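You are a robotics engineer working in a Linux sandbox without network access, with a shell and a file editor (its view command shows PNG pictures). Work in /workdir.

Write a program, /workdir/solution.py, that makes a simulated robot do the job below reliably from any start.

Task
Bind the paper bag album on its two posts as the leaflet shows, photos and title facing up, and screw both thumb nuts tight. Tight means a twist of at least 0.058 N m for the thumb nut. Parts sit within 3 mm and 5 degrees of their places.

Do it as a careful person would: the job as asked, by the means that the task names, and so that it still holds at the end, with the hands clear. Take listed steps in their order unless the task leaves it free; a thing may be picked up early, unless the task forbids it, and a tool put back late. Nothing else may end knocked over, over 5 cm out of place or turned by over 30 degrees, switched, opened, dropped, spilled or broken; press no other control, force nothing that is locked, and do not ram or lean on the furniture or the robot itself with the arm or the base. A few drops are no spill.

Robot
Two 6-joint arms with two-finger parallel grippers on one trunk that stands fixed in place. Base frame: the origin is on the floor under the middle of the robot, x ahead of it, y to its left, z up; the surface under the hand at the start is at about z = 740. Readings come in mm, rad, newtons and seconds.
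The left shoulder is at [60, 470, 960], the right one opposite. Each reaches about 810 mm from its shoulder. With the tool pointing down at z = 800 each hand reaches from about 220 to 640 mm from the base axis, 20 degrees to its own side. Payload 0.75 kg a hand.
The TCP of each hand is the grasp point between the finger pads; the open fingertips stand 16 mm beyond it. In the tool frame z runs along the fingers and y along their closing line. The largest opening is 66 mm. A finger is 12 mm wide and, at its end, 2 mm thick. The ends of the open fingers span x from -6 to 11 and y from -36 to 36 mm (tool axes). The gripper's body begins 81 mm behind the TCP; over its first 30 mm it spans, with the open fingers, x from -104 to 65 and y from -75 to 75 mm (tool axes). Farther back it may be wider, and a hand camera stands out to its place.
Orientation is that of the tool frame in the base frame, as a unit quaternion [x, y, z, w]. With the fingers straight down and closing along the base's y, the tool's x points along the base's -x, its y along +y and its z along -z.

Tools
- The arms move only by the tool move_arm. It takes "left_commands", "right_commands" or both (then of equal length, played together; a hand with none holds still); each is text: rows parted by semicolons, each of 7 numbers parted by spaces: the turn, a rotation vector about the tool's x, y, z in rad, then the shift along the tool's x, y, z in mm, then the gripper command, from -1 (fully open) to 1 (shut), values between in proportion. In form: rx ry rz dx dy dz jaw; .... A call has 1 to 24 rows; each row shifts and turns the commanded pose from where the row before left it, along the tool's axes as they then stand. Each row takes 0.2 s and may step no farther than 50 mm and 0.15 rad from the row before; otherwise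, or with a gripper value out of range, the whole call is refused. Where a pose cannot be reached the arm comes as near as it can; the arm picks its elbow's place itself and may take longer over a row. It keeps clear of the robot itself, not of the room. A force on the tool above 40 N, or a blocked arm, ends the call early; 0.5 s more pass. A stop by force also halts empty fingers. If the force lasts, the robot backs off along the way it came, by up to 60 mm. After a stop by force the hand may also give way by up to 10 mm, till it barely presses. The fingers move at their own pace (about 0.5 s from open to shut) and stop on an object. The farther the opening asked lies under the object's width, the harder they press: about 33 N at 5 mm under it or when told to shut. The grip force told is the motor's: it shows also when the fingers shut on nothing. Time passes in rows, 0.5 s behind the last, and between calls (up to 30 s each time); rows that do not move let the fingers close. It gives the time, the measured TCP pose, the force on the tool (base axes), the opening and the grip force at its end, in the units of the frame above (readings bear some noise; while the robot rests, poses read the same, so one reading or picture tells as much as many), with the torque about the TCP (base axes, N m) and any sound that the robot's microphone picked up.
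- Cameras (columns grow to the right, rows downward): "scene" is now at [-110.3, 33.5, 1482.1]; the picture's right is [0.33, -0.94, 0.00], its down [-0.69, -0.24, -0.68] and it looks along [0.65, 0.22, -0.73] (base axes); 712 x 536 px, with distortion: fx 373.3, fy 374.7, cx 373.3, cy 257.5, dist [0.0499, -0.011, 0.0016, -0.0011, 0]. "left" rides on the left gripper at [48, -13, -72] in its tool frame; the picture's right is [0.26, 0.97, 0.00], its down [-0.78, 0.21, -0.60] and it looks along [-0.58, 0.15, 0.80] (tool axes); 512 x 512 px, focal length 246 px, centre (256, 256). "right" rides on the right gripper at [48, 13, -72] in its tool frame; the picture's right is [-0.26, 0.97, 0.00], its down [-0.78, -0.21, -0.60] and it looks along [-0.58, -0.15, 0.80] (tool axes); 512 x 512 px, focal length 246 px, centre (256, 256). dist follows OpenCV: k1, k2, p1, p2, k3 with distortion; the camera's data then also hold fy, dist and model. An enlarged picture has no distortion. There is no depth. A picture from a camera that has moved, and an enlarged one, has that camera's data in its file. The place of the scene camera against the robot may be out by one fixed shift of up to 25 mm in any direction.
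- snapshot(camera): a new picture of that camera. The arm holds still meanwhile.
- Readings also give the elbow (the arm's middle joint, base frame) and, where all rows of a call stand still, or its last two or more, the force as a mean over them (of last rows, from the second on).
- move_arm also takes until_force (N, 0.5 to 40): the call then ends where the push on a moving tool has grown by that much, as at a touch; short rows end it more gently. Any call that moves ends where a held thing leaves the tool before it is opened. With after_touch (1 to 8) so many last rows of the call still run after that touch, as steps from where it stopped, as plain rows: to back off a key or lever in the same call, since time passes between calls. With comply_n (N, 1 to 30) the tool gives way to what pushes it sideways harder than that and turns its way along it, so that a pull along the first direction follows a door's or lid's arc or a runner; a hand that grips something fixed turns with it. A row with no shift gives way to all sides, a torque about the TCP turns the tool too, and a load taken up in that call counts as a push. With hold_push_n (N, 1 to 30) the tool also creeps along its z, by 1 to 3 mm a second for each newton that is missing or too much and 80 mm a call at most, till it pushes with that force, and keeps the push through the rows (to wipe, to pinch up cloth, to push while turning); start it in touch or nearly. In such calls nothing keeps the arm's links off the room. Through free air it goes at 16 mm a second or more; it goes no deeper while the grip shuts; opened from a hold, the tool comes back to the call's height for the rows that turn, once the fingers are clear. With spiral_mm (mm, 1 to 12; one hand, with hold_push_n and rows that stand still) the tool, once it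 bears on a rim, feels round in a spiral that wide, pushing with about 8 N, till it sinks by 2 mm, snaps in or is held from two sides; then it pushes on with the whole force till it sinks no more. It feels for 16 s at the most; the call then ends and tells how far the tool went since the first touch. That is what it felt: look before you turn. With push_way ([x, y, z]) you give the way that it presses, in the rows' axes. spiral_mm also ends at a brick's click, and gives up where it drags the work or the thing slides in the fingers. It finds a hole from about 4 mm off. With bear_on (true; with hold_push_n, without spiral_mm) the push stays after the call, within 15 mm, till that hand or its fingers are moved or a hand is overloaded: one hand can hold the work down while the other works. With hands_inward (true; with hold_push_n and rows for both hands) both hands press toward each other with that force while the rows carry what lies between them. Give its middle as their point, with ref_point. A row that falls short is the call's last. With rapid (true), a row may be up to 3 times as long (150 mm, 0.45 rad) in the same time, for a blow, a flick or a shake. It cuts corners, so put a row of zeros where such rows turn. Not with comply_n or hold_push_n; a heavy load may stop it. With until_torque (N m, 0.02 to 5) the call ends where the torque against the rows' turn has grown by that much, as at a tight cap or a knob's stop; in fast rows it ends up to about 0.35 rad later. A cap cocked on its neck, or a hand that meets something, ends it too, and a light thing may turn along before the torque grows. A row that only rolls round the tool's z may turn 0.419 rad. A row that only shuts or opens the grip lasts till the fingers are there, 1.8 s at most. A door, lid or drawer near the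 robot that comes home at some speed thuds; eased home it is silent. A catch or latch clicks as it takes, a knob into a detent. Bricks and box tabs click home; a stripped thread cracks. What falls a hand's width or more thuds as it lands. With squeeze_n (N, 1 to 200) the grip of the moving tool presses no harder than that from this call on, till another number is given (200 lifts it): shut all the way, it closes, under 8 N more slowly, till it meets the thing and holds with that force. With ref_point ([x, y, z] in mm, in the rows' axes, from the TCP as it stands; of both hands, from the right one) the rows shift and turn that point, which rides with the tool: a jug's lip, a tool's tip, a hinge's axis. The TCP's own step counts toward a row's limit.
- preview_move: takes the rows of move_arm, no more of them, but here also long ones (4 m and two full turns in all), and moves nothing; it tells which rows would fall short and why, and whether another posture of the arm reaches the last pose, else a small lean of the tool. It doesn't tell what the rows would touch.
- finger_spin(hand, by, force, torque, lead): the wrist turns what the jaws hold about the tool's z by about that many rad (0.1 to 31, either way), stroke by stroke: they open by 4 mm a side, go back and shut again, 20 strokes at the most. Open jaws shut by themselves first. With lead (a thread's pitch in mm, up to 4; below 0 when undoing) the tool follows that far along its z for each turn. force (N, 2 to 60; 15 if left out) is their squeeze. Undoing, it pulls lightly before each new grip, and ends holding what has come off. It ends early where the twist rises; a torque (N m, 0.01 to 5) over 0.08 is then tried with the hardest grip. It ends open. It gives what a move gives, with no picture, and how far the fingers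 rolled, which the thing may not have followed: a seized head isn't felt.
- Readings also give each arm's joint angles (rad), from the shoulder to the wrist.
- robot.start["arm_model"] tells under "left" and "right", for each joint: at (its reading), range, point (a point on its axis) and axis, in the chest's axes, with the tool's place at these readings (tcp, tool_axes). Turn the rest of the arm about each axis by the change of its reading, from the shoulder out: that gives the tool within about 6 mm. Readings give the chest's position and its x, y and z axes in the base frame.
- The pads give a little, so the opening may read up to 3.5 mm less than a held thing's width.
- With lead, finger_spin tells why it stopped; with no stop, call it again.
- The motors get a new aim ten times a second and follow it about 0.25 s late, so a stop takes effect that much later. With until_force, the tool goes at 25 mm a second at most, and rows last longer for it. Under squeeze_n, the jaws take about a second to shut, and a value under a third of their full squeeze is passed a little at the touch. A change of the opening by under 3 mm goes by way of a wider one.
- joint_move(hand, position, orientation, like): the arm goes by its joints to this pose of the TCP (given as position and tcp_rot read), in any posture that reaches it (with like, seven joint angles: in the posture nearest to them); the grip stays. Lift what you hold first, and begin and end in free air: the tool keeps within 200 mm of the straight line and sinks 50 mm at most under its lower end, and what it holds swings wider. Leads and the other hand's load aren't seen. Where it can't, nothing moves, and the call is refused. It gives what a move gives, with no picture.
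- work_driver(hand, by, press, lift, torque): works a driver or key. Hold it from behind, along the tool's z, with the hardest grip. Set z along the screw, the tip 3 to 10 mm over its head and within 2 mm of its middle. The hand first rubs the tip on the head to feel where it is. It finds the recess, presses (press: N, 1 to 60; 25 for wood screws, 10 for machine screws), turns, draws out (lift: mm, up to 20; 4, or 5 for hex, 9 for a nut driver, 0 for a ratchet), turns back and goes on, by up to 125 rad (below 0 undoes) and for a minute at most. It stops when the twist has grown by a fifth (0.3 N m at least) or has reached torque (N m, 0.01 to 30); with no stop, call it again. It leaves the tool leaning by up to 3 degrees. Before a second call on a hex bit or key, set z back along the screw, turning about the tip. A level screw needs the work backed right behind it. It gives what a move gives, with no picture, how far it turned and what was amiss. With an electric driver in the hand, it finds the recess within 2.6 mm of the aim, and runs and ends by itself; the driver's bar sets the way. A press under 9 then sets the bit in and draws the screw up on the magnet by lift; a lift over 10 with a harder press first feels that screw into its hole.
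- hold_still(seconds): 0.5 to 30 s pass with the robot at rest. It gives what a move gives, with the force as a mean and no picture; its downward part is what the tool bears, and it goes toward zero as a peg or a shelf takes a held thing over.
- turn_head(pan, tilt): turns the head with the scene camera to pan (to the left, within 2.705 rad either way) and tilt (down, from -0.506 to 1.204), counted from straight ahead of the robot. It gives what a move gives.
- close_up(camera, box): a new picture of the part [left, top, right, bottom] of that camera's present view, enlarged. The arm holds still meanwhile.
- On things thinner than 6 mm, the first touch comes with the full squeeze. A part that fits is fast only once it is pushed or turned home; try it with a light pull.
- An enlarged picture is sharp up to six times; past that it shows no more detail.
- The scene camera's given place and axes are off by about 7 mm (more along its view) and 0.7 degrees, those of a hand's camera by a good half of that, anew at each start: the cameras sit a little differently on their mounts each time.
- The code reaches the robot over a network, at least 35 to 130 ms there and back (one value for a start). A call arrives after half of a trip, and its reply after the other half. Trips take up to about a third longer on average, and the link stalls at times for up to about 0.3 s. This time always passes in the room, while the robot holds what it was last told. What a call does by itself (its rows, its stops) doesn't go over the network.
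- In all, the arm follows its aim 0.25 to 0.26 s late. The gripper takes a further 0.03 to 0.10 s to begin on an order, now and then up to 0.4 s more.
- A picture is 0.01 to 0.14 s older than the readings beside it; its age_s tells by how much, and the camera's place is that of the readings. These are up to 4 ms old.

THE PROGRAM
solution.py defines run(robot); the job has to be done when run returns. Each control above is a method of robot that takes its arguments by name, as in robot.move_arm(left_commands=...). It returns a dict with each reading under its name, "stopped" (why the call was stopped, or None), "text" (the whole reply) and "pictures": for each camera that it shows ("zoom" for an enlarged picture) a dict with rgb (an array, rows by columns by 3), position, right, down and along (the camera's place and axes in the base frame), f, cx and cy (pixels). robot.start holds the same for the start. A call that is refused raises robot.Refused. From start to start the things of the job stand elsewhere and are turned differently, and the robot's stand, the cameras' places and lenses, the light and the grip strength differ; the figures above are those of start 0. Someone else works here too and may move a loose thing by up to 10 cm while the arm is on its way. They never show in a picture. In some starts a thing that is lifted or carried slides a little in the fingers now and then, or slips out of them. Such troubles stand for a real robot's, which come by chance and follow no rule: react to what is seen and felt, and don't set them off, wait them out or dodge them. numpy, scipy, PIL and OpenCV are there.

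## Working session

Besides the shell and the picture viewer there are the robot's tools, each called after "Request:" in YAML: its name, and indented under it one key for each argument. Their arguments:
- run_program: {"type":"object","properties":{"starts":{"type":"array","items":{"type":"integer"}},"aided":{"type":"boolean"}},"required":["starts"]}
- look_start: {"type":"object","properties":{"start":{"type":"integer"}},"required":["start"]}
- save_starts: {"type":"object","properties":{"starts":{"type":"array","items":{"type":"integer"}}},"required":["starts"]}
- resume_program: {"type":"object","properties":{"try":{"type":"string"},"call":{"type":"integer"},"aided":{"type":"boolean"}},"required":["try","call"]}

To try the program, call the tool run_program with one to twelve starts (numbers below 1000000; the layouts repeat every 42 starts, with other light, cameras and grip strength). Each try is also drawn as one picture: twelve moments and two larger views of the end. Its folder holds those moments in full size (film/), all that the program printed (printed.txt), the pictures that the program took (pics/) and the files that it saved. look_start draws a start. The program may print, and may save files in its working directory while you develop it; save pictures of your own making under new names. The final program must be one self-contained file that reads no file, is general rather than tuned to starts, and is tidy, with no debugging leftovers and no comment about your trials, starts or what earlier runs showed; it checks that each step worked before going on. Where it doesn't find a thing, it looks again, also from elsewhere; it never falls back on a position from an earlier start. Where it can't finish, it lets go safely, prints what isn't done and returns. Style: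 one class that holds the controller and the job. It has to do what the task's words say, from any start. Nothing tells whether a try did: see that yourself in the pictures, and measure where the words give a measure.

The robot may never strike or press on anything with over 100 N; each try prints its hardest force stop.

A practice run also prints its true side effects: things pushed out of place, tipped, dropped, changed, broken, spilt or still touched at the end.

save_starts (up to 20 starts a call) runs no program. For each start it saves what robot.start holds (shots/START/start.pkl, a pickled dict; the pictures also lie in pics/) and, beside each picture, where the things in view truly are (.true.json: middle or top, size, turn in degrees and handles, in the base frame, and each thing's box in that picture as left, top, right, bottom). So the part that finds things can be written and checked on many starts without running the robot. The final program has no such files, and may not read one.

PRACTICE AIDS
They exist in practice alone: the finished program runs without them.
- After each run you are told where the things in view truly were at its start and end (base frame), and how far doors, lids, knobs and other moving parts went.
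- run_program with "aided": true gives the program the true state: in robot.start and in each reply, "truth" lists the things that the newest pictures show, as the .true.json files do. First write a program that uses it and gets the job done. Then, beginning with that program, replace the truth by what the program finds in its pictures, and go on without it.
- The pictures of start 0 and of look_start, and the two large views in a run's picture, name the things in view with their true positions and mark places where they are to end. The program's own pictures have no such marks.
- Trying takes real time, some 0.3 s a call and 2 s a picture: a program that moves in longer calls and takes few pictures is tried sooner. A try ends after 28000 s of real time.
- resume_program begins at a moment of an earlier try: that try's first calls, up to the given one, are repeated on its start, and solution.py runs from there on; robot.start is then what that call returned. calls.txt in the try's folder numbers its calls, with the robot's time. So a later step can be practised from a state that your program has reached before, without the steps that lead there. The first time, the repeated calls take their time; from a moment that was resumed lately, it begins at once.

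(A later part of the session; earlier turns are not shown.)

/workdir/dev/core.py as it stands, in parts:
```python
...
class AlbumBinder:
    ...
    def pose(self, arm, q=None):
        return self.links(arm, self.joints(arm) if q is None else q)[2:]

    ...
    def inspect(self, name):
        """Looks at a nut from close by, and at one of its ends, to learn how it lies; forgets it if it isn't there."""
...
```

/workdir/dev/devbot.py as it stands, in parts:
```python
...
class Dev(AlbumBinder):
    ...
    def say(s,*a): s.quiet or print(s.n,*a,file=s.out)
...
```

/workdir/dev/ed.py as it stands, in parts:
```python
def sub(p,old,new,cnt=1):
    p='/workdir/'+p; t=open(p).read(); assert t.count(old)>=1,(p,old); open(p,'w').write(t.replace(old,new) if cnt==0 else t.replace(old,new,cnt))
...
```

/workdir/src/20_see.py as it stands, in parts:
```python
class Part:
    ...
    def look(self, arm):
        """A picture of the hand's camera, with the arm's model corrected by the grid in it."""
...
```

```bash
cd /workdir; cat src/80_nuts* src/90_job*; cat dev/devbot.py
```

```text
# The height of a nut's middle when it rests on a post's tip, when it has sunk to the thread, and when it is tight.
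PERCHED, STARTED, SEATED, LEAD = TIPS + 6.5, TIPS + 2.8, TIPS - 2.3, 0.8
# While it is turned: the pads' height, how much lower they are told to go to touch the cover and to press it,
# and the step of a stroke.
GRIPPED, TOUCH, PRESS, STEP = TIPS - 0.5, 4.0, 11.0, np.pi / 36
#FUNC
class Part:
    # --------------------------------------------------------------- the nuts

    def fix_post(self, view, index):
        tip = self.posts[index]
        pixels, fit = self.sightings(view, self.post_outline(view, tip, TIPS - self.top), tip, 3.5, 1)
        if fit.sum() < 0.25:
            raise Trouble('a post was not seen')
        self.posts[index] = at_height(view, pixels[0], TIPS)

    def fix_nut(self, arm, view):
        """Finds where the held nut is, by the hand's own camera."""
        nut, coarse = self.carried(arm), shrunk(view, 2)
        pixels, fit = self.sightings(coarse, self.outline_of(coarse, nut), nut.middle, 6, 1)
        if fit.sum() < 0.2:
            raise Trouble('the held nut was not seen')
        self.attach(arm, changed(nut, middle=at_height(coarse, pixels[0], nut.middle[2])))

    def set_nut(self, arm, index, axes):
        """Lowers the held nut onto a post, till it rests on the thread; once there, it is not lifted again."""
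        back = -17 * unit((axes @ arm.held.axes.T)[:, 0] * [1, 1, 0])

        def over(z, aside=0):
            return part('nut', np.r_[self.posts[index, :2], z] + aside, axes)

        self.travel(arm, self.solve(arm, *tool_for(over(PERCHED + 14, back), arm.held)))
        for attempt in range(5):
            self.look(arm)
            self.align(arm, over(PERCHED, back), within=2.5, above=(4, 10), tries=2)
            view = self.zoom(arm, [self.posts[index], self.carried(arm).middle], 15)
            self.fix_post(view, index)
            self.fix_nut(arm, view)
            if self.bore(view, changed(self.carried(arm), axes=DOWN @ axes)) > 0.3:
                raise Trouble('the held nut is upside down')
            self.align(arm, over(PERCHED), within=0.6, above=(3.5, 9), tries=8)
            self.lower(arm, STARTED - 0.5)
            for slide in range(4):
                self.lower(arm, STARTED - 1.5)
                self.fix_nut(arm, self.zoom(arm, [self.carried(arm).middle], 15))
                miss = self.carried(arm).middle - over(STARTED).middle
                if norm(miss[:2]) < 1.3 and miss[2] < 2.2 or norm(miss[:2]) > 3.5 or slide == 3:
                    break
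                self.glide(arm, self.pose(arm)[0] - miss * [1, 1, 0] - Z, pace=0.1, learn=False)
            if norm(miss[:2]) < 3.5:
                return self.release(arm, 28)
            self.glide(arm, self.pose(arm)[0] + 12 * Z, pace=0.2, learn=False)
        raise Trouble('a nut did not go onto its post')

    def on_thread(self, arm):
        """Whether the hand's load is a nut that may have caught on a post."""
        miss = self.carried(arm).middle - self.posts
        return arm.held.kind == 'nut' and norm(miss[:, :2]).min() < 3.5 and miss[0, 2] < 6

    def plan_stroke(self, middle, without):
        """The arm, and the tool's axes along the handiest stroke that turns a nut down."""
        found = []
        for tilt in np.radians([20, -20, 28, -28, -32, 36, -36, -40, 44, -44, -51]):
            axes = about(Z, -STEP * np.arange(108)) @ about(X, np.pi) @ about(Y, tilt)
            tcp = middle - axes @ PAD
            for arm in self.arms:
                cost = self.reach_cost(arm, tcp, axes, 28, without)
                cost[1:][abs(np.diff(self.solve(arm, tcp, axes), axis=0)).max(1) > 0.25] = np.inf
                for length in (9, 13, 18):
                    worst = np.lib.stride_tricks.sliding_window_view(cost, length + 1).max(1)
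                    first = worst.argmin()
                    found.append((np.log(length) - 1.2 * abs(tilt) - 0.12 * worst[first], arm, axes[first:first + length + 1]))
        worth, arm, axes = max(found, key=lambda each: each[0])
        if not np.isfinite(worth):
            raise Trouble('a nut cannot be turned from anywhere')
        return arm, axes

    def turn_nut(self, arm, middle, axes, hard):
        """One stroke and the way back, with the fingertips on the cover.

        It tells whether the nut stood still, which shows as its ribs pry the fingers open.
        """
        def postures(depth, some):
            return self.solve(arm, middle - np.outer(depth, Z) - some @ PAD, some)

        widths, depth = [self.grasp(arm, 10)], PRESS + 3 * hard
        if widths[0] > 19.5:
            widths = [self.grasp(arm, 18)]
        if not 14 < widths[0] < 20:
            raise Trouble('a nut is not on its post')
        if hard:
            self.follow(arm, postures(depth, axes[:1]), learn=False)
            widths = [self.set_jaws(arm, 0, 3, squeeze_n=200)]
        for some in np.array_split(axes[1:], 3 if hard else 1):
            self.follow(arm, postures(depth, some), 0.5 if hard else 0.9, learn=False)
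            widths.append(self.width(arm))
        self.set_jaws(arm, 27, 1)
        back = axes[np.r_[len(axes) - 1:-1:-1, 0, 0]]
        self.follow(arm, postures(np.r_[np.zeros(len(axes)), TOUCH / 2, TOUCH], back), 1.15, learn=False)
        return np.ptp(widths) > 0.55

    def screw_nut(self, index, turns):
        """Runs a nut down its post with a light grip, then turns it with the hardest; tells whether it came fast."""
        middle = np.r_[self.posts[index, :2], GRIPPED]
        arm, axes = self.plan_stroke(middle, ['post%d' % index, 'stack'])
        self.park(self.other(arm))
        self.set_jaws(arm, 27, 1)
        tcp = middle - axes[0] @ PAD
        self.travel(arm, self.solve(arm, tcp + 32 * Z, axes[0]))
        self.look(arm)
        self.glide(arm, tcp + 18 * Z, axes[0], pace=0.4)
        self.settle(arm, tcp + 18 * Z, axes[0], np.zeros(3), 1.5, (-3, 3), tries=3)
        self.glide(arm, tcp - TOUCH * Z, axes[0], pace=0.2, learn=False)
        light, still, lead = round(turns * 2 * np.pi / STEP / (len(axes) - 1)), 0, np.zeros(3)
        for count in range(light + 24):
            lead = np.clip(lead + 0.4 * (middle - self.slopes(arm, PAD)[1]) * [1, 1, 0], -8, 8)
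            if count < light:
                self.turn_nut(arm, middle + lead, axes, False)
            else:
                still = still + 1 if self.turn_nut(arm, middle + lead, axes[:10], True) else 0
            if still == 3:
                break
        self.release(arm, 27)
        self.take_up(arm)
        return still == 3

    def nut_height(self, index):
        """The height of the nut on a post, as a slanting look shows it; None if there is no nut."""
        nut = part('nut', [*self.posts[index, :2], SEATED + 2])
        arm, _ = self.look_at([nut.middle + 7 * Z], 150, ['post0', 'post1'], unit(Z + 0.9 * Y))
        if arm is None:
            raise Trouble('a post cannot be looked at')
        view = shrunk(self.zoom(arm, [nut.middle], 25), 2)
        pixels, fit = self.sightings(view, self.outline_of(view, nut), nut.middle, 6, 1)
        if fit.sum() < 0.3:
            return None
        way = rays(view, pixels[0])
        middle = view.p + way * ((nut.middle - view.p)[:2] @ way[:2]) / (way[:2] @ way[:2])
        return middle[2] if norm((middle - nut.middle)[:2]) < 3 else None

    def fasten(self, index, again):
        """Puts a nut on a post and screws it tight."""
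        height = self.nut_height(index) if again else None
        if height is None:
            arm, placed = self.fetch(part('nut', [*self.posts[index, :2], STARTED]), 1 + index)
            self.set_nut(arm, index, placed.axes)
            height = STARTED
        self.things['post%d' % index] = box([*self.posts[index, :2], TIPS], [9, 9, 10])
        firm = self.screw_nut(index, (height - SEATED) / LEAD + 0.6)
        height = self.nut_height(index)
        if not firm or height is None or height > SEATED + 2.5:
            raise Trouble('a nut did not come tight')
#FUNC
class Part:
    # ----------------------------------------------------------------- the job

    def prepare(self, again):
        """Finds the board and what lies on it, and learns how the arms stand to it."""
        if self.slots is None:
            self.things = {'table': block((200, 900), (-900, 900), 890)}
            for arm in self.arms:
                arm.state[ORIGIN] = 0
                self.take_up(arm)
            for arm in self.arms:
                self.park(arm)
            origin = self.find_board()
            for arm in self.arms:
                arm.state[ORIGIN] = arm.usual[ORIGIN] = origin
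            self.furnish(origin)
            self.slots = self.order_of_slots()
        self.survey()
        for arm in (self.right, self.left):
            self.park(self.other(arm))
            self.calibrate(arm)

    def draw_back(self):
        """Lifts the hands into free air, lays aside a strip or a nut that they hold, and parks them."""
        for arm in self.arms:
            if arm.jaw > 0.9 and (arm.held is None or self.on_thread(arm)):
                self.ungrasp(arm, 27)
            tcp, _ = self.pose(arm)
            if tcp[2] < 890 or arm.held is not None and arm.held.kind == 'sheet':
                self.glide(arm, tcp + np.clip(900 - tcp[2], 45, 60) * Z, pace=0.3, learn=False)
        for arm in sorted(self.arms, key=lambda arm: arm.held is not None):
            if arm.held is not None and arm.held.kind != 'sheet':
                self.put_aside(arm)
            self.park(arm)

    def achieve(self, step, *arguments):
        """Does a step; after a mishap it draws back, and the step looks how far it has got and goes on."""
        for again in range(5):
            try:
                if again:
                    self.draw_back()
                return step(*arguments, again)
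            except Exception:
                if again == 4:
                    raise

    def let_go(self):
        """Leaves both hands empty and clear of the work."""
        self.draw_back()
        if self.right.held is not None:
            self.return_sheet()
            self.park(self.right)

    def work(self):
        steps = [('finding the parts', self.prepare), ('finding the nuts', self.free_nuts)]
        for i, colour in enumerate(PAGES):
            steps += [('the %s page' % colour, self.bind_sheet, i), ('spacer strip %d' % (i + 1), self.bind_strip, 4 - i)]
        steps += [('the front cover', self.bind_sheet, 4), ('the far nut', self.fasten, 1), ('the near nut', self.fasten, 0)]
        try:
            while steps:
                self.achieve(*steps[0][1:])
                del steps[0]
        except Exception as trouble:
            print('Not done: %s (%s).' % (', '.join(step[0] for step in steps), trouble))
        try:
            self.let_go()
        except Exception as trouble:
            print('The hands could not be brought clear (%s).' % trouble)
#TAIL
def run(robot):
    AlbumBinder(robot).work()
import sys,pickle,os,time,traceback
from core import *
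from PIL import Image
np.set_printoptions(precision=2,suppress=True,linewidth=200)
D=np.radians
class Dev(AlbumBinder):
    def __init__(s,robot,resume=None):
        s.n=0; s.log=[]; s.truth=robot.start.get('truth'); s.out=open('out.txt','w',buffering=1)
        if resume:
            s.__dict__.update(pickle.load(open(resume,'rb'))); s.robot=robot
            if 'left_position' in robot.start: s.now=robot.start
        else: super().__init__(robot)
        s.t0=time.time()
        if s.truth and not resume: s.B=np.zeros(3); any('board' in t['name'] for t in s.truth) and s.trueB()
    quiet=loud=False; lastfit=None; limit=1500
    def say(s,*a): s.quiet or print(s.n,*a,file=s.out)
    def call(s,control,**k):
        if s.n>s.limit: s.quiet=False; s.say('GIVE UP'); s.save(); raise SystemExit
        r=super().call(control,**k); s.n+=1
        if r.get('truth'): s.truth=r['truth']
        s.log.append((s.n,control,k,{a:b for a,b in r.items() if a!='pictures'},[(a.aim,a.state) for a in s.arms]))
        if r.get('sound') or 'sound' in r['text'] or 'heard' in r['text']: s.quiet=False; s.say('SOUND',[l for l in r['text'].split('\n') if 'sound' in l or 'heard' in l])
        if r['stopped'] or 'reach' in r['text']: s.quiet=False; s.say('STOP',r['stopped'],r['text'][:200].replace('\n',' | '))
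        return r
    def keep(s,view,name):
        pickle.dump(view,open('v%04d_%s.pkl'%(s.n,name),'wb')); return view
    def look(s,arm,*a,**k):
        s.surprise=-1; p0=s.pose(arm)[0]; v=super().look(arm,*a,**k); s.say('look',arm.name,v.fixed,'%.1f'%s.surprise,s.pose(arm)[0]-p0)
        v.q=s.joints(arm); v.tool=s.pose(arm); return s.keep(v,arm.name)
    def zoom(s,arm,*a,**k):
        v=super().zoom(arm,*a,**k); v.tool=s.pose(arm); return s.keep(v,arm.name+'z')
    def check(s,name):
        pickle.dump({k:v for k,v in s.__dict__.items() if k not in('robot','out','log')},open('ck_%s.pkl'%name,'wb')); s.say('CHECK',name); s.save()
    def save(s): pickle.dump(s.log,open('log.pkl','wb'))
    def true(s,name):
        return [dict(t,at=np.array(t['centre'])-s.B) for t in s.truth if name in t['name']]
    def aided_origin(s):
        B=[t for t in s.truth if 'board' in t['name']][0]['centre']; s.B=np.array([B[0],B[1],0.])
        for a in s.arms: a.state[ORIGIN]=s.B-[1.5,0,0]; a.doubt[16,16]=a.doubt[17,17]=4
    def jump(s,arm,p,R,**k):
        q=s.solve(arm,np.array(p,float),R)
        if (q<JOINT_LOW).any() or (q>JOINT_HIGH).any(): s.say('LIMIT',p,q); return False
        return s.follow(arm,np.linspace(s.joints(arm),q,40)[1:],**k)
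    def count_squares(s,v):
        p=v.p.copy(); r=super().count_squares(v); s.say('  squares',r,(v.p-p)/25.4); return r
    def scene(s,P): return s.keep(super().scene(P),'scene')
    def see_nut(s,*a):
        x=super().see_nut(*a); s.say('  see_nut',x and (x.middle,x.axes[:,2],round(x.worth,2))); return x
    def fix_nut(s,arm,v):
        m=arm.held.middle; super().fix_nut(arm,v); s.say('  held nut',arm.held.middle-m,'rel',(s.carried(arm).middle-s.posts).ravel())
    def fix_post(s,v,i):
        m=s.posts[i].copy(); super().fix_post(v,i); s.say('  post moved',s.posts[i]-m)
    def fix_posts(s,*a):
        r=super().fix_posts(*a); s.say('  uppermost',r); return r
    def survey(s):
        super().survey(); s.say('  survey',*['%s%s'%(t.kind[0],t.middle.round().astype(int).tolist()) for t in s.loose.values()])
    def choose(s,*a,**k):
        p=super().choose(*a,**k)
        if p: s.say('  plan',p.name,p.arm.name,'%.1f'%p.cost,'final' if p.final else p.placed.middle,p.taken.middle,'tool',tool_for(p.taken,p.wide)[1][:,2],'skew %.2f'%norm(turn_of(p.wide.axes.T@p.shut.axes)))
        return p
    def achieve(s,step,*a):
        def logged(*a):
            s.say('STEP',step.__name__,a,'t',s.now['t'],'real %.0f'%(time.time()-s.t0))
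            try: return step(*a)
            except Exception as e:
                s.say('TROUBLE',repr(e),' < '.join('%s:%d'%(f.name,f.lineno) for f in traceback.extract_tb(e.__traceback__)[:0:-1] if 'core' in f.filename)); s.scene_zoom([0,0,790],330); s.dump(); s.save(); raise
        super().achieve(logged,*a); s.check(step.__name__+''.join(map(str,a)))
    def draw_back(s):
        try: super().draw_back()
        except Exception as e: s.say('TROUBLE in draw_back',repr(e),' < '.join('%s:%d'%(f.name,f.lineno) for f in traceback.extract_tb(e.__traceback__)[:0:-1] if 'core' in f.filename)); raise
    def dump(s):
        if s.truth: s.say('  TRUTH',*['%s%s y%d t%d;'%(t['name'].split()[-1],t['at'].astype(int).tolist(),t['yaw'],t['tilt']) for t in s.true('') if 'yaw' in t and 'leaflet' not in t['name']])
    def turn_nut(s,arm,middle,axes,hard):
        s.quiet=True
        try: t=super().turn_nut(arm,middle,axes,hard)
        finally: s.quiet=False
        s.say('  hard' if hard else '  light',t,s.slopes(arm,PAD)[1]-middle)
        return t
    def plan_stroke(s,*a):
        arm,axes=super().plan_stroke(*a); s.say('  stroke',arm.name,len(axes)*5-5,axes[0][:,2]); return arm,axes
    def nut_height(s,i):
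        h=super().nut_height(i); s.say('  nut height',h,s.lastfit)
        if s.truth: s.say('  TRUE',[(t['at'].tolist(),t['foot_top_z'],t['tilt']) for n in ('nut','back cover') for t in s.true(n) if t['at'][2]>790])
        return h
    def sightings(s,*a):
        r=super().sightings(*a); s.lastfit=r[1]; return r
    def approach(s,plan):
        s.loud=True
        try: r=super().approach(plan)
        finally: s.loud=False
        if not r: s.say('  NOT THERE'); s.dump()
        return r
    def take(s,plan):
        r=super().take(plan)
        if not r: s.say('  MISSED'); s.dump()
        return r
    def trueB(s):
        B=[t for t in s.truth if 'board' in t['name']][0]['centre']; s.B=np.array([B[0],B[1],0.])
    def state(s,arm,tag=''):
        p,R=s.pose(arm); n=arm.name
        s.say(tag,n,'t',s.now['t'],p,'z',R[:,2],'w',s.now[n+'_grip_width'],s.now[n+'_gripper_force'],'F',s.now[n+'_ft_force'])
    def scene_zoom(s,P,mm,name='scene'):
        return s.scene(np.array(P)+lattice([-mm,mm],[-mm,mm],[0])*.7)
    def why(s,arm,q,opening=None,without=()):
        keep=s.things,s.loose; th={**s.things,**{k:bounds(t) for k,t in s.loose.items()}}; out={}
        s.things={}; s.loose={}; base=out['mate']=s.clearance(arm,q,opening).min()
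        for k in th:
            if k in without: continue
            s.things={k:th[k]}; c=s.clearance(arm,q,opening).min()
            if c<min(base,25): out[k]=c
        s.things,s.loose=keep
        return {k:round(float(v),1) for k,v in out.items()}
    def true_loose(s):
        out=[]
        for t in s.true('strip'): out.append(part('strip',np.r_[t['at'][:2],np.mean(t['foot_top_z'])],about(Z,D(t['yaw']+90))))
        for t in s.true('nut'): out.append(part('nut',np.r_[t['at'][:2],np.mean(t['foot_top_z'])+(0.2 if t['tilt']==90 else 0)],about(Z,D(t['yaw']))@about(Y,D(t['tilt']))))
        return [changed(o,worth=2) for o in out if o.middle[2]<800]
    def aided_survey(s):
        s.loose={'%s%d'%(t.kind,i):t for i,t in enumerate(s.true_loose())}
    def see_holes(s,view,thing,*a):
        t,fit=super().see_holes(view,thing,*a); s.say('  holes fit %.2f'%fit,'moved',(holes(t)-holes(thing)).ravel(),'rel',(holes(t)-s.posts).ravel()); return t,fit
    def see_posts(s,*a,**k):
        p,fit=super().see_posts(*a,**k); s.say('  posts fit %.2f'%fit,p[:,:2].ravel()); return p,fit
    def settle(s,*a,**k):
        n=s.n; e=super().settle(*a,**k); s.say('  settle %.2f in %d'%(e,s.n-n)); return e
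    def set_jaws(s,arm,w,*a,**k):
        t=s.now['t']; r=super().set_jaws(arm,w,*a,**k); s.say('  jaws',w,'->',r,s.now[arm.name+'_gripper_force'],'dt %.1f'%(s.now['t']-t)); return r
    def show_true(s,name):
        s.say('  TRUE',[(t['at'].tolist(),t['yaw'],t['tilt']) for n in (name,'back cover') for t in s.true(n) if abs(t['at'][0]-40)<70 and abs(t['at'][1])<90 and t['at'][2]>790])
    def see_loose(s,view,thing,*a,**k):
        t,fit,share=super().see_loose(view,thing,*a,**k); s.loud and s.say('  loose fit %.2f share %.2f'%(fit,share),t.middle,'moved',t.middle-thing.middle,'%.1f'%np.degrees(turn_of(t.axes@thing.axes.T)[2])); return t,fit,share
```

```bash
cd /workdir; cat src/20_see*; grep -n surprise src/*
```

```text
class Part:
    # ------------------------------------------------- finding a camera's place

    @staticmethod
    def view_of(picture, arm=None):
        left, _, right = np.linalg.svd(np.array([picture['right'], picture['down'], picture['along']], float).T)
        return SimpleNamespace(p=np.array(picture['position'], float), R=left @ right, f=picture['f'],
                               c=np.array([picture['cx'], picture['cy']]) - 0.5, rgb=picture['rgb'], arm=arm,
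                               edges=None)

    def camera_pose(self, arm, q=None, state=None):
        state = arm.state if state is None else state
        _, _, tcp, axes = self.links(arm, self.joints(arm) if q is None else q, state)
        return tcp + apply(axes, arm.camera.p + state[..., SEAT]), axes @ turn(state[..., SEAT_TURN]) @ arm.camera.R

    def eye(self, arm):
        """The hand's camera as it stands."""
        p, R = self.camera_pose(arm)
        return changed(arm.camera, p=p, R=R)

    def look(self, arm):
        """A picture of the hand's camera, with the arm's model corrected by the grid in it."""
        view = self.view_of(self.call('snapshot', camera=arm.name)['pictures'][arm.name], arm.name)
        view.p, view.R = self.camera_pose(arm)
        view.fixed = self.fix_arm(arm, view)
        view.p, view.R = self.camera_pose(arm)
        view.mat_tint = arm.camera.mat_tint
        return view

    def zoom(self, arm, points, margin):
        """An enlarged picture of these points, with so many mm round them."""
        whole = self.eye(arm)
        p, R = whole.p, whole.R
        pixels = project(whole, points).reshape(-1, 2)
        half = np.ptp(pixels, axis=0).max() / 2 + margin * whole.f / ((np.asarray(points) - p) @ R[:, 2]).min()
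        half = np.clip(half, 43, 255)
        middle = np.clip((pixels.min(0) + pixels.max(0)) / 2, half, 512 - half)
        box = np.round(np.r_[middle - half, middle + half]).astype(int).tolist()
        view = self.view_of(self.call('close_up', camera=arm.name, box=box)['pictures']['zoom'], arm.name)
        return changed(view, p=p, R=R, mat_tint=arm.camera.mat_tint)

    def fit_arm(self, arm):
        """Fits the arm's model to its looks at the grid and at its own fingertips; the last look counts most."""
        q, p, R, noises = [np.array([vars(look)[key] for look in arm.looks]) for key in ('q', 'p', 'R', 'noise')]
        for _ in range(7):
            states = np.repeat((arm.state + NUDGES)[:, None], len(q), 1)
            states[:, :-1, NEARBY] -= arm.state[NEARBY]
            places, frames = self.camera_pose(arm, q, states)
            misses = np.concatenate([p - places, turn_of(R @ frames.swapaxes(-1, -2))], -1)
            slope, noise = (misses[0] - misses[1:]).transpose(1, 2, 0) / 1e-3, noises.copy()
            noise[:-1] += slope[:-1, :, NEARBY] @ slope[:-1, :, NEARBY].swapaxes(-1, -2)
            slope[:-1, :, NEARBY] = 0
            whiten = np.linalg.inv(np.linalg.cholesky(noise))
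            miss, slope = apply(whiten, misses[0]), whiten @ slope
            trust = np.r_[(1 + norm(miss[:-1]) ** 2 / 20) ** -0.5, 1]
            miss = np.r_[(arm.usual - arm.state) / SPREAD, (miss * trust[:, None]).ravel()]
            slope = np.vstack([np.eye(26), *slope * trust[:, None, None]])
            if arm.tips is not None:
                misses = np.array([arm.tips - self.fingertips(arm, state) for state in arm.state + NUDGES]) / 1.2
                miss, slope = np.r_[miss, misses[0].ravel()], np.vstack([slope, (misses[0] - misses[1:]).reshape(26, -1).T / 1e-3])
            arm.doubt = np.linalg.inv(slope.T @ slope)
            arm.state = arm.state + SPREAD * (arm.doubt @ slope.T @ miss)
        arm.misfit = miss @ miss - 20 * np.log(trust ** 2).sum() - 20 * (1 - trust ** 2).sum()

    def fix_arm(self, arm, view):
        """Corrects the arm's model by where the grid shows its camera to be."""
        q, doubt = self.joints(arm), arm.doubt.copy()
        doubt[NEARBY, NEARBY] += np.eye(6)
        places, frames = self.camera_pose(arm, q, arm.state + NUDGES)
        slope = np.hstack([places[1:] - places[0], turn_of(frames[1:] @ frames[0].T)]).T / 1e-3
        spread = np.sqrt(np.diag(slope @ doubt @ slope.T))
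        found = self.locate(view, min(3 * spread[3:].max() + 0.005, 0.14), min(3 * spread[2] + 1, 25))
        if found is None or spread[:2].max() > 3.5 and not self.count_squares(found) and spread[:2].max() > 5:
            return False
        noise = np.linalg.inv(found.weight + 1e-6 * np.eye(6)) * 2 + np.diag([0.15 ** 2] * 3 + [0.0006 ** 2] * 3)
        before, looks = vars(arm).copy(), arm.looks.copy()
        if len(looks) > 15:
            del looks[np.argmin([norm(look.q - q) for look in looks])]
        for _ in range(1 + (found.score > 30 and found.share > 0.75)):
            arm.looks = looks + [SimpleNamespace(q=q, p=found.p, R=found.R, noise=noise)]
            self.fit_arm(arm)
            self.surprise = arm.misfit - before['misfit']
            if self.surprise < 60:
                if found.score > arm.best_score:
                    arm.camera.mat_tint, arm.best_score = found.mat_tint, found.score
                return True
            # A clear look that fits none of the others shows that the board has been shifted.
            vars(arm).update(before)
            swing = about(Z, turn_of(found.R @ view.R.T)[2])
            looks = [changed(look, p=np.r_[found.p[:2], view.p[2]] + swing @ (look.p - view.p), R=swing @ look.R) for look in looks]
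        return False

    def slide_camera(self, view, shifts):
        """Of these level shifts of a camera, the one by which the board and what is fixed on it fit its
        picture best, and whether it does so clearly."""
        edges = [rectangle(*np.outer(BOARD, [-1, 1]), MAT, 12), rectangle(*NEST, 803, 6), rectangle(*ALBUM, 807, 6)]
        edges += [rectangle((x - 4, x + 4), RAIL_ENDS, 768, 12) for x in RAILS]
        for x in SLOTS:
            edges.append(rectangle((x - 11, x + 11), (RACK - 63, RACK + 63), 777, 8))
            edges += [stroke([side, RACK + 55, 880], end, 8) for side in (x - 3, x + 3)
                      for end in ([side, RACK - 55, 880], [side, RACK + 55, 785])]
        edges = np.vstack(edges)
        fits = np.concatenate([self.support(view, edges[:, 0] - some[:, None], edges[:, 1]).mean(1)
                               for some in np.array_split(shifts, len(shifts) // 500 + 1)])
        best = fits.argmax()
        second = fits[norm(shifts - shifts[best]) > 20].max()
        return shifts[best], fits[best] - second > 0.2 * (fits[best] - np.median(fits))

    def count_squares(self, view):
        """Shifts a located camera by whole squares of the grid to its true place; tells whether that is clear."""
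        shift, clear = self.slide_camera(shrunk(view, 2), lattice(range(-3, 4), range(-3, 4), [0]) * PITCH)
        view.p = view.p + shift * clear
        return clear

    @staticmethod
    def mat_layers(view):
        """The picture's log brightness, and where it shows the bare mat."""
        soft = cv2.GaussianBlur(view.rgb.astype(np.float32), (0, 0), 2.0)
        logs = np.log(soft + 8)
        tint = logs[..., [0, 2]] - logs[..., 1:2]
        spots = lattice(np.arange(-160, 161, 5), np.arange(-170, 341, 5), [MAT])
        spots = spots[in_view(view, spots) & (abs(spots[:, :2] - [40, 0]) > [75, 80]).any(1)]
        u, v = np.round(project(view, spots)).astype(int).T
        likely = (soft[v, u, 1] > 45) & (tint[v, u, 0] < 0.3) & (tint[v, u, 1] > -0.55)
        if likely.sum() < 12:
            return None
        tints = tint[v[likely], u[likely]]
        tints = tints[::max(1, len(tints) // 400)]
        alike = (abs(tints[:, None] - tints) < [0.02, 0.035]).all(-1)
        view.mat_tint = tints[alike[alike.sum(1).argmax()]].mean(0)
        grey = np.log(view.rgb.astype(np.float32).mean(-1) + 12)
        smooth, square = cv2.GaussianBlur(grey, (0, 0), 1.2), np.ones((7, 7), np.uint8)
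        mat = (abs(tint - view.mat_tint) < [0.065, 0.1]).all(-1) & (soft[..., 1] > 30)
        mat &= cv2.dilate(smooth, square) - cv2.erode(smooth, square) < 0.25
        mat[:2] = mat[-2:] = mat[:, :2] = mat[:, -2:] = False
        return grey, cv2.erode(mat.astype(np.uint8), square[:3, :3])

    @staticmethod
    def grid_marks(view, layers, slack, band):
        """Pixels on the grid's lines, with the axis that each line fixes and its clearness."""
        step = 0.5
        spots = lattice(*[np.arange(-half - slack, half + slack + 1, 5) for half in BOARD], [MAT])
        spots = spots[in_view(view, spots) & (norm(spots - view.p) < 3.5 * (view.p[2] - MAT))]
        if len(spots) < 20:
            return None
        corner, size = spots.min(0), np.ptp(spots, axis=0)[:2] / step + 1
        grain = np.median((spots - view.p) @ view.R[:, 2]) / view.f
        grey = layers[0] if grain > 0.4 else cv2.GaussianBlur(layers[0], (0, 0), 0.2 / grain)
        grey = flatten(view, grey, corner, step * X, step * Y, size)
        mat = flatten(view, layers[1], corner, step * X, step * Y, size, cv2.INTER_NEAREST)
        mat = cv2.erode(mat, np.ones((5, 5), np.uint8)).astype(np.float32)
        taps = np.arange(-7, 8) / 1.8
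        ridge = (1 - taps ** 2) * np.exp(-taps ** 2 / 2)
        ridge -= ridge.mean()
        ridge /= abs(ridge).sum() / 2
        marks, rows = [], int(band / step)
        for axis, (image, mask) in enumerate([(grey, mat), (grey.T, mat.T)]):
            bands = len(image) // rows
            if bands < 1:
                return None
            lines = cv2.filter2D(image, -1, ridge[None].astype(np.float32)) * mask
            lines, mask = [layer[:bands * rows].reshape(bands, rows, -1) for layer in (lines, mask)]
            cover = np.maximum(mask.sum(1), 1)
            profile, middle = lines.sum(1) / cover, (mask * np.arange(rows)[:, None]).sum(1) / cover
            good = cv2.erode((cover > 0.6 * rows).astype(np.uint8), np.ones((1, 3), np.uint8)) > 0
            if good.sum() < 50:
                return None
            noise = 1.48 * np.median(abs(profile[good])) + 5e-4
            peak = good & (profile >= cv2.dilate(profile, np.ones((1, 21), np.uint8))) & (profile > 1.8 * noise)
            peak[:, [0, -1]] = False
            i, j = np.nonzero(peak)
            left, top, right = profile[i, j - 1], profile[i, j], profile[i, j + 1]
            points = np.zeros((len(i), 3))
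            points[:, axis] = j + 0.5 * (left - right) / np.minimum(left + right - 2 * top, -1e-9)
            points[:, 1 - axis] = i * rows + middle[i, j]
            marks.append(np.c_[project(view, corner + points * step), np.full(len(i), axis),
                               np.minimum(top / noise / 6, 1)])
        marks = np.vstack(marks)
        return (marks[:, :2], marks[:, 2].astype(int), marks[:, 3]) if len(marks) >= 15 else None

    @staticmethod
    def fit_grid(view, marks, scales, prior, spread):
        """Moves the camera till the marks lie on the grid's lines."""
        pixels, axis, clear = marks
        each, view = np.arange(len(axis)), changed(view)
        hold = np.diag(np.repeat(spread, 3) ** -2.0)
        for scale in scales:
            points = at_height(view, pixels, MAT)
            way = points - view.p
            line = np.round((points[each, axis] - GRID[axis]) / PITCH)
            miss = points[each, axis] - GRID[axis] - line * PITCH - STRAY[axis, np.clip(line + 20, 0, 40).astype(int)]
            shift = np.eye(3)[axis]
            shift[:, 2] = -way[each, axis] / way[:, 2]
            slope = np.hstack([shift, np.cross(way, shift)])
            noise = np.hypot(0.12, 0.2 * norm(shift) * (way @ view.R[:, 2]) / view.f / clear)
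            weighted = slope.T / (1 + (miss / np.maximum(scale, 2.5 * noise)) ** 2) ** 2 / noise ** 2
            view.weight = weighted @ slope
            drift = np.r_[view.p - prior.p, turn_of(view.R @ prior.R.T)]
            step = -np.linalg.solve(view.weight + hold, weighted @ miss + hold @ drift)
            view.p, view.R = view.p + step[:3], turn(step[3:]) @ view.R
        view.score = clear @ np.exp(-(miss / 0.7) ** 2)
        view.share = view.score / clear.sum()
        return view

    def locate(self, view, angle, height):
        """The camera's pose as the grid shows it, but for whole squares; None if the grid isn't seen."""
        layers = self.mat_layers(view)
        marks = layers and self.grid_marks(view, layers, 30 if angle > 0.03 else 5, 12)
        if marks is None:
            return None
        pixels, axis, clear = marks
        some = np.sort(np.argsort(-clear, kind='stable')[:len(clear) * 3 // 4])[::max(1, len(clear) // 260)]
        turns = lattice(*[np.linspace(-angle, angle, 2 * int(angle / 0.023) + 3)] * 3)
        turns = turn(turns[norm(turns) <= 1.3 * angle])
        ways = np.einsum('rij,nj->rni', turns, rays(view, pixels[some]))
        spans = -ways[:, np.arange(len(some)), axis[some]] / np.minimum(ways[..., 2], -1e-3)
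        above = view.p[2] - MAT
        heights = above + np.linspace(-height, height, 2 * int(height / above / 0.015) + 3)
        phase = (2 * np.pi / PITCH * heights).astype(np.float32)[:, None, None] * spans.astype(np.float32)
        votes = (np.eye(2)[axis[some]] * clear[some, None]).astype(np.float32)
        waves = np.cos(phase) @ votes + 1j * (np.sin(phase) @ votes)
        fits = []
        for rank in np.argsort(-abs(waves).sum(-1).ravel())[:4]:
            i, j = np.unravel_index(rank, waves.shape[:2])
            shift = (GRID - np.angle(waves[i, j]) * PITCH / 2 / np.pi - view.p[:2] + PITCH / 2) % PITCH - PITCH / 2
            guess = changed(view, p=np.r_[view.p[:2] + shift, MAT + heights[i]], R=turns[j] @ view.R)
            fits.append(self.fit_grid(guess, marks, (3, 2, 2, 1.5, 1, 0.7), guess, (10, 0.1)))
        best = max(fits, key=lambda fit: fit.score)
        best.p[:2] -= np.round((best.p - view.p)[:2] / PITCH) * PITCH
        marks = self.grid_marks(best, layers, -2, 16)
        if marks is None:
            return None
        best = self.fit_grid(best, marks, (1, 0.7, 0.5, 0.4, 0.4), best, (10, 0.1))
        best.mat = layers[1]
        return best if best.score > 10 and best.share > 0.55 else None
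src/20_see.py:82:            self.surprise = arm.misfit - before['misfit']
src/20_see.py:83:            if self.surprise < 60:
src/40_match.py:210:        self.surprise = arm.misfit - before['misfit']
src/40_match.py:211:        if self.surprise > 30:
```

```bash
cd /workdir; cat src/45_survey*
```

```text
# The pages in the order of the leaflet, each with its red and blue against its green, beyond the mat's.
PAGES = {'red': (1.13, -0.34), 'green': (-0.28, -0.8), 'yellow': (0.27, -1.5), 'blue': (-0.37, 0.33)}
# Places that the nest, the rack or the board's edge may hide from the scene camera.
HIDDEN = ((145, 10), (165, 160), (150, -140), (110, 350), (-60, 370), (40, -130), (30, -330), (-150, -250), (-170, 60))
#FUNC
def tint_of(view):
    """For each pixel, the logs of its red and blue over its green, beyond those of the mat."""
    logs = np.log(cv2.GaussianBlur(view.rgb.astype(np.float32), (0, 0), 1.0) + 8)
    return (logs[..., [0, 2]] - logs[..., 1:2] - view.mat_tint).astype(np.float32)


def disc(diameter):
    return cv2.getStructuringElement(cv2.MORPH_ELLIPSE, (int(diameter) | 1,) * 2)


def lying_height(axis):
    """How high a nut's middle is over what it rests on."""
    return max(radius * norm(axis[:2]) - z * axis[2] for z, radius in NUT_SHAPE)
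class Part:
    # ------------------------------------------------------ finding the things

    def scene(self, points):
        """An enlarged picture of the scene camera that shows these points."""
        pixels, size = project(self.head, points), self.head.rgb.shape[1::-1]
        window = np.clip(np.r_[pixels.min(0) - 4, pixels.max(0) + 4], 0, [*size, *size]).round().astype(int)
        view = self.view_of(self.call('close_up', camera='scene', box=window.tolist())['pictures']['zoom'])
        return changed(self.head, rgb=view.rgb, f=view.f, c=view.c, edges=None)

    def find_board(self):
        """Finds the board, and the scene camera's place over it."""
        for pan in (None, 0.0, 0.35, -0.35):
            if pan is not None:
                self.call('turn_head', pan=pan, tilt=0.8)
            self.head = told = self.view_of(self.call('snapshot', camera='scene')['pictures']['scene'])
            wide = shrunk(self.scene(lattice([200, 750], [-480, 600], [MAT])), 2.5)
            shift, _ = self.slide_camera(wide, -lattice(np.arange(330, 620, 4), np.arange(-300, 350, 4), [0]))
            self.head = changed(told, p=told.p + shift)
            found = self.locate(self.scene(lattice([-205, 205], [-115, 155], [MAT])), 0.035, 35)
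            if found is not None and self.count_squares(found):
                self.head = changed(told, p=found.p, R=found.R, mat_tint=found.mat_tint)
                return (told.p - found.p - shift) * [0.5, 0.5, 0]
        raise Trouble('the board was not found')

    def order_of_slots(self):
        """The rack's slots in the order in which their sheets are bound."""
        view = self.scene(lattice([-130, 130], [RACK - 60, RACK + 60], [760, 890]))
        patches = np.array([lattice([x - 4], RACK + np.arange(15, 46, 5), np.arange(850, 871, 5)) for x in SLOTS[:4]])
        seen = np.median(cv2.remap(tint_of(view), project(view, patches).astype(np.float32), None, cv2.INTER_LINEAR), 1)
        order = [int(norm(seen - tint).argmin()) for tint in PAGES.values()]
        if len(set(order)) < 4:
            raise Trouble('the four pages were not told apart')
        return order + [4]

    def brass(self, view):
        """The pixels at the middles of the brass blobs that are about as large as a nut, glare and all."""
        tint, grain = tint_of(view), self.grain(view)
        mask = (tint[..., 1] + 1.3 * tint[..., 0] < -0.25) & (tint[..., 1] < -0.5) & (tint[..., 0] > 0.05)
        middles = []
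        for blobs in (mask, mask | (view.rgb[..., 1] > 235)):
            blobs = cv2.morphologyEx(blobs.astype(np.uint8), cv2.MORPH_CLOSE, disc(2 / grain))
            for contour in cv2.findContours(blobs, cv2.RETR_EXTERNAL, cv2.CHAIN_APPROX_NONE)[0]:
                middle, sides, _ = cv2.minAreaRect(contour)
                sides = np.array(sides) * ((at_height(view, middle, MAT) - view.p) @ view.R[:, 2]) / view.f
                u, v, width, height = cv2.boundingRect(contour)
                if sides.min() > 4.5 and 11 < sides.max() < 38 and mask[v:v + height, u:u + width].any():
                    middles.append(middle)
        return np.reshape(middles, (-1, 2))

    @staticmethod
    def grain(view):
        """The size of a pixel on the mat, in the middle of the picture."""
        return min(norm(at_height(view, np.array(view.rgb.shape[1::-1]) / 2, MAT) - view.p), 1000) / view.f

    def floors(self, view, pixel, height):
        """The places on the album, the mat or the table where a thing so high may be if it shows at a pixel."""
        on_album, on_mat, on_table = [at_height(view, pixel, z + height) for z in (self.top, MAT, TABLE)]
        beyond_mat = [(abs(place[:2]) - BOARD).max() for place in (on_mat, on_table)]
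        fits = [(abs(on_album[:2] - [40, 0]) < [62, 70]).all() and norm((self.posts - on_album)[:, :2]).min() > 11,
                beyond_mat[0] < 3 and distances(on_mat, self.things['nest']) > 2, 3 < beyond_mat[1] < 90]
        return [place for place, fit in zip((on_album, on_mat, on_table), fits) if fit]

    def spot_nuts(self, view, ceiling):
        for pixel in self.brass(view):
            for place in self.floors(view, pixel, NUT[2]):
                if self.visible(view, place[None] + 6 * Z, [*self.loose, 'board'])[0]:
                    if place[2] < ceiling:
                        yield part('nut', place), 0.5
                    break

    def spot_strips(self, view):
        """Strips by their two holes: dark spots in white."""
        step, spots = 0.7, lattice(np.arange(-230, 231, 10), np.arange(-410, 431, 10), [MAT + 4])
        spots = spots[in_view(view, spots) & (norm(spots - view.p) < 2.5 * (view.p[2] - MAT))]
        if not len(spots):
            return
        corner, size = spots.min(0) - [10, 10, 0], np.ptp(spots, axis=0)[:2] / step + 30
        grey, tint = [flatten(view, image, corner, step * X, step * Y, size)
                      for image in (np.log(view.rgb.astype(np.float32).mean(-1) + 12), norm(tint_of(view)))]
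        grey = cv2.GaussianBlur(grey, (0, 0), 1.0)
        dark = cv2.GaussianBlur(np.minimum(cv2.morphologyEx(grey, cv2.MORPH_BLACKHAT, disc(10 / step)), 0.5), (0, 0), 2.5)
        pale = cv2.GaussianBlur((tint < 0.3).astype(np.float32), (0, 0), 5) > 0.6
        v, u = np.nonzero((dark >= cv2.dilate(dark, disc(8 / step))) & (dark > 0.12) & pale)
        points = corner + np.c_[u, v, 0 * u] * step
        points = points[self.visible(view, points + 10 * Z, [*self.loose, 'board'])]
        for i, j in zip(*np.nonzero(np.triu(abs(norm(points - points[:, None]) - 74) < 14))):
            pixels = project(view, points[[i, j]])
            middles = self.floors(view, pixels.mean(0), 4) + [at_height(view, pixels.mean(0), 772.0)]
            fits = []
            for middle in middles:
                ends = at_height(view, pixels, middle[2])
                along = ends[1] - ends[0]
                on_rails = abs(ends[:, 0].mean() - np.mean(RAILS)) < 15 and abs(along[0]) > 55 and middle[1] > RAIL_ENDS[0]
                if abs(norm(along) - SPAN) < 3 and (middle[2] == 772) == on_rails:
                    strip = part('strip', ends.mean(0) - 2 * Z, about(Z, np.arctan2(along[1], along[0])))
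                    fits.append(self.see_loose(view, strip, 2, 0.03, [*self.loose, 'rail0', 'rail1']))
            strip, fit, share = max(fits, key=lambda found: found[1], default=(None, 0, 0))
            if fit > 0.5 and share > 0.4 and self.is_white(view, strip):
                yield strip, fit * share

    def is_white(self, view, strip):
        """Whether a strip's face is evenly pale, and no darker than what lies beside it."""
        points = strip.middle + lattice(np.delete(np.arange(-49, 50, 7), [2, 12]), [-12, -4, 4, 12], [2]) @ strip.axes.T
        seen = self.visible(view, points, [*self.loose, 'rail0', 'rail1']).reshape(-1, 4)[:, 1:3].all(1)
        pixels = project(view, points).reshape(-1, 4, 2).astype(np.float32)
        grey = np.log(cv2.remap(view.rgb, pixels, None, cv2.INTER_LINEAR).mean(-1) + 12)[seen]
        tint = norm(cv2.remap(tint_of(view), pixels, None, cv2.INTER_LINEAR))[seen]
        good = (tint[:, 1:3] < 0.35).all(1) & (grey[:, 1:3].min(1) > grey[:, [0, 3]].min(1) + 0.04)
        return seen.sum() > 3 and good.mean() > 0.6

    def note_loose(self, view, ceiling=800):
        """Enters the loose strips and nuts that a picture shows; higher than the ceiling, brass may be print."""
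        for thing, worth in [*self.spot_strips(view), *self.spot_nuts(view, ceiling)]:
            thing.worth = worth
            same = [name for name, other in self.loose.items() if other.kind == thing.kind
                    and norm(other.middle - thing.middle) < 26
                    and (thing.kind == 'nut' or abs((other.middle - thing.middle) @ thing.axes[:, 1]) < 14)]
            if not same or self.loose[same[0]].worth < worth:
                self.loose[same[0] if same else '%s%d' % (thing.kind, next(self.numbers))] = thing

    def survey(self):
        """Finds the loose things anew with the scene camera."""
        for arm in self.arms:
            self.park(arm)
        inspected = [self.loose[name] for name in self.known('nut')]
        self.loose = {name: thing for name, thing in self.loose.items()
                      if not self.visible(self.head, thing.middle[None], [name])[0]}
        for y in (-250, 20, 290):
            self.note_loose(self.scene(lattice([-205, 205], [y - 135, y + 135], [745])))
        for name, thing in self.loose.items():
            if thing.kind == 'nut':
                self.loose[name] = next((nut for nut in inspected if norm(nut.middle - thing.middle) < 5), thing)

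    @staticmethod
    def bore(view, nut):
        """How sharp a step the picture has round the hole in a nut's underside."""
        mouths = nut.middle + lattice(*[np.linspace(-0.9, 0.9, 7)] * 2, [-NUT[2]]) @ nut.axes.T
        points = mouths[:, None, None] + [ring(0, 2.6 + out, nut.axes)[:, 0] for out in (-0.9, -0.3, 0.3, 0.9)]
        pixels = project(view, points).reshape(-1, 24, 2).astype(np.float32)
        soft = cv2.GaussianBlur(view.rgb[..., :2].astype(np.float32), (0, 0), 0.8)
        logs = np.log(cv2.remap(soft, pixels, None, cv2.INTER_LINEAR) + 8).reshape(-1, 4, 24, 2)
        return norm(logs[:, 2] - logs[:, 1] - (logs[:, 3] - logs[:, 0]) / 3).mean(1).max()

    def see_nut(self, view, name):
        """How a nut lies, by its outline and its hole in a close picture; None if it isn't there."""
        pixels = self.brass(view)
        if not len(pixels):
            return None
        pixel = pixels[norm(pixels - project(view, self.loose[name].middle)).argmin()]
        coarse = shrunk(view, max(0.25 / self.grain(view), 1))

        def fitted(floor, tilt, heading):
            axes = about(Z, heading) @ about(Y, tilt)
            guess = part('nut', at_height(view, pixel, floor + lying_height(axes[:, 2])), axes)
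            seen, fit = self.sightings(coarse, self.outline_of(coarse, guess), guess.middle, 4, 1)
            middle = at_height(coarse, seen[0], guess.middle[2]) if len(fit) else guess.middle
            return changed(guess, middle=middle, floor=floor, lie=np.array([tilt, heading]),
                           facing=unit(view.p - middle) @ axes[:, 2],
                           worth=1 + fit.sum() * (1 if abs(np.sin(2 * tilt)) < 0.01 else 0.9))

        def best_of(nuts):
            return max(nuts, key=lambda found: found.worth, default=None)

        nuts = []
        for place in self.floors(view, pixel, NUT[2]):
            may_lean = distances(place, self.obstacles([name, 'table'] + ['board', 'nest', 'stack', *BRACKETS] * int(place[2] > MAT))) < 14
            tilts = np.radians([30, 50, 70, 90, 115, 145] if may_lean else [90])
            nuts += [fitted(place[2] - NUT[2], *lie) for lie in [(0, 0), (np.pi, 0), *lattice(tilts, np.arange(24) * np.pi / 12)]]
        best = best_of(nuts)
        if best is None or best.worth < (1.4 if best.floor > 800 else 1.27):
            return None
        sure = False
        if abs(best.facing) > 0.55:
            step = self.bore(view, best_of(found for found in nuts if found.facing < -0.3) or best)
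            best, sure = best_of(found for found in nuts if (found.facing < 0) == (step > 0.11)), not 0.08 < step < 0.25
        if abs(np.sin(best.lie[0])) > 0.01:
            tilts = [0] if abs(np.cos(best.lie[0])) < 0.01 else np.arange(-2, 3) * 0.08
            best = best_of(fitted(best.floor, *lie) for lie in best.lie + lattice(tilts, np.arange(-3, 4) * 0.05))
        return changed(best, sure=sure)

    def look_at(self, points, distance, without=(), toward=Z):
        """Sets a hand's camera before these points; gives its arm and its picture, or None twice."""
        for arm in sorted(self.arms, key=lambda arm: norm(np.mean(points, 0) + arm.state[ORIGIN] - arm.shoulder)):
            self.park(self.other(arm))
            posture = self.viewpoint(arm, points, distance, toward, 0.8, without)
            if posture is not None:
                self.travel(arm, posture)
                return arm, self.look(arm)
        return None, None

    def inspect(self, name):
        """Looks at a nut from close by, and at one of its ends, to learn how it lies; forgets it if it isn't there."""
        toward = unit(Z - 0.3 * X)
        for attempt in range(3):
            arm, _ = self.look_at([self.loose[name].middle + 7 * Z], 130 + 30 * attempt, [name, 'board'], toward)
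            if arm is not None:
                nut = self.see_nut(self.zoom(arm, [self.loose[name].middle], 34), name)
                if nut is None:
                    break
                self.loose[name], end = nut, nut.axes[:, 2] * [1, 1, 0] + 0.3 * nut.axes[2, 2] ** 8 * Y
                if nut.sure:
                    break
                toward = unit(Z + 1.3 * end * (-1) ** (attempt + ((self.shoulder(arm) - nut.middle) @ end < 0)))
        if self.loose[name].worth < 1:
            del self.loose[name]

    def known(self, kind):
        """The names of the loose strips, or of the nuts that have been inspected."""
        return [name for name, thing in self.loose.items() if thing.kind == kind and (kind == 'strip' or thing.worth > 1)]

    def search(self, kind, needed):
        """Looks for strips or nuts till so many are known: with the scene camera, then wherever that can't see."""
        self.survey()
        for spot in [None, *[[x, y, MAT + 8] for x, y in HIDDEN], [40, 0, self.top + 8]]:
            if spot is not None:
                arm, view = self.look_at([spot], 230, self.loose)
                if arm is not None:
                    self.note_loose(view, spot[2] + 20 if kind == 'nut' else 800)
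            for name, thing in list(self.loose.items()):
                if kind == thing.kind == 'nut' and thing.worth < 1:
                    self.inspect(name)
            if len(self.known(kind)) >= needed:
                return
```

```bash
cd /workdir; sed -n 200,212p src/40_match.py; python3 - <<'E'
import sys; sys.path.insert(0,'dev')
from ed import *
import inspect; print(inspect.getsource(sub))
E
```

```text
            points, along = np.vstack([stroke(a, b, 14), stroke(c, d, 10), stroke(d, e, 14)]).swapaxes(0, 1)
            pixels = project(camera, points)
            out = side * unit(project(camera, points + along) - pixels)[:, ::-1] * [1, -1]
            inner, outer = [cv2.remap(grey, (pixels + shifts[:, None] + gap * out).astype(np.float32), None, cv2.INTER_LINEAR)
                            for gap in (-1, 1)]
            fit = np.tanh(1.5 * (outer - inner)).mean(1)
            found.append(shifts[fit.argmax()])
        before = vars(arm).copy()
        arm.tips = self.fingertips(arm, arm.state) + found
        self.fit_arm(arm)
        self.surprise = arm.misfit - before['misfit']
        if self.surprise > 30:
            vars(arm).update(before)
def sub(p,old,new,cnt=1):
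    p='/workdir/'+p; t=open(p).read(); assert t.count(old)>=1,(p,old); open(p,'w').write(t.replace(old,new) if cnt==0 else t.replace(old,new,cnt))
```

```bash
cd /workdir; python3 - <<'E'
import sys; sys.path.insert(0,'dev')
from ed import *
sub('src/20_see.py',"""            self.surprise = arm.misfit - before['misfit']
            if self.surprise < 60:""","""            if arm.misfit < before['misfit'] + 60:""")
sub('src/40_match.py',"""        self.surprise = arm.misfit - before['misfit']
        if self.surprise > 30:""","""        if arm.misfit > before['misfit'] + 30:""")
sub('dev/devbot.py',"""s.surprise=-1; p0=s.pose(arm)[0]; v=super().look(arm,*a,**k); s.say('look',arm.name,v.fixed,'%.1f'%s.surprise,s.pose(arm)[0]-p0)""",
"""m=arm.misfit; p0=s.pose(arm)[0]; v=super().look(arm,*a,**k); s.say('look',arm.name,v.fixed,'%.1f'%(arm.misfit-m),s.pose(arm)[0]-p0)""")
E
grep -n surprise dev/devbot.py; python3 dev/build.py; python3 dev/build.py solution.py; python3 -c "import solution"
```

```text
(no output)
```

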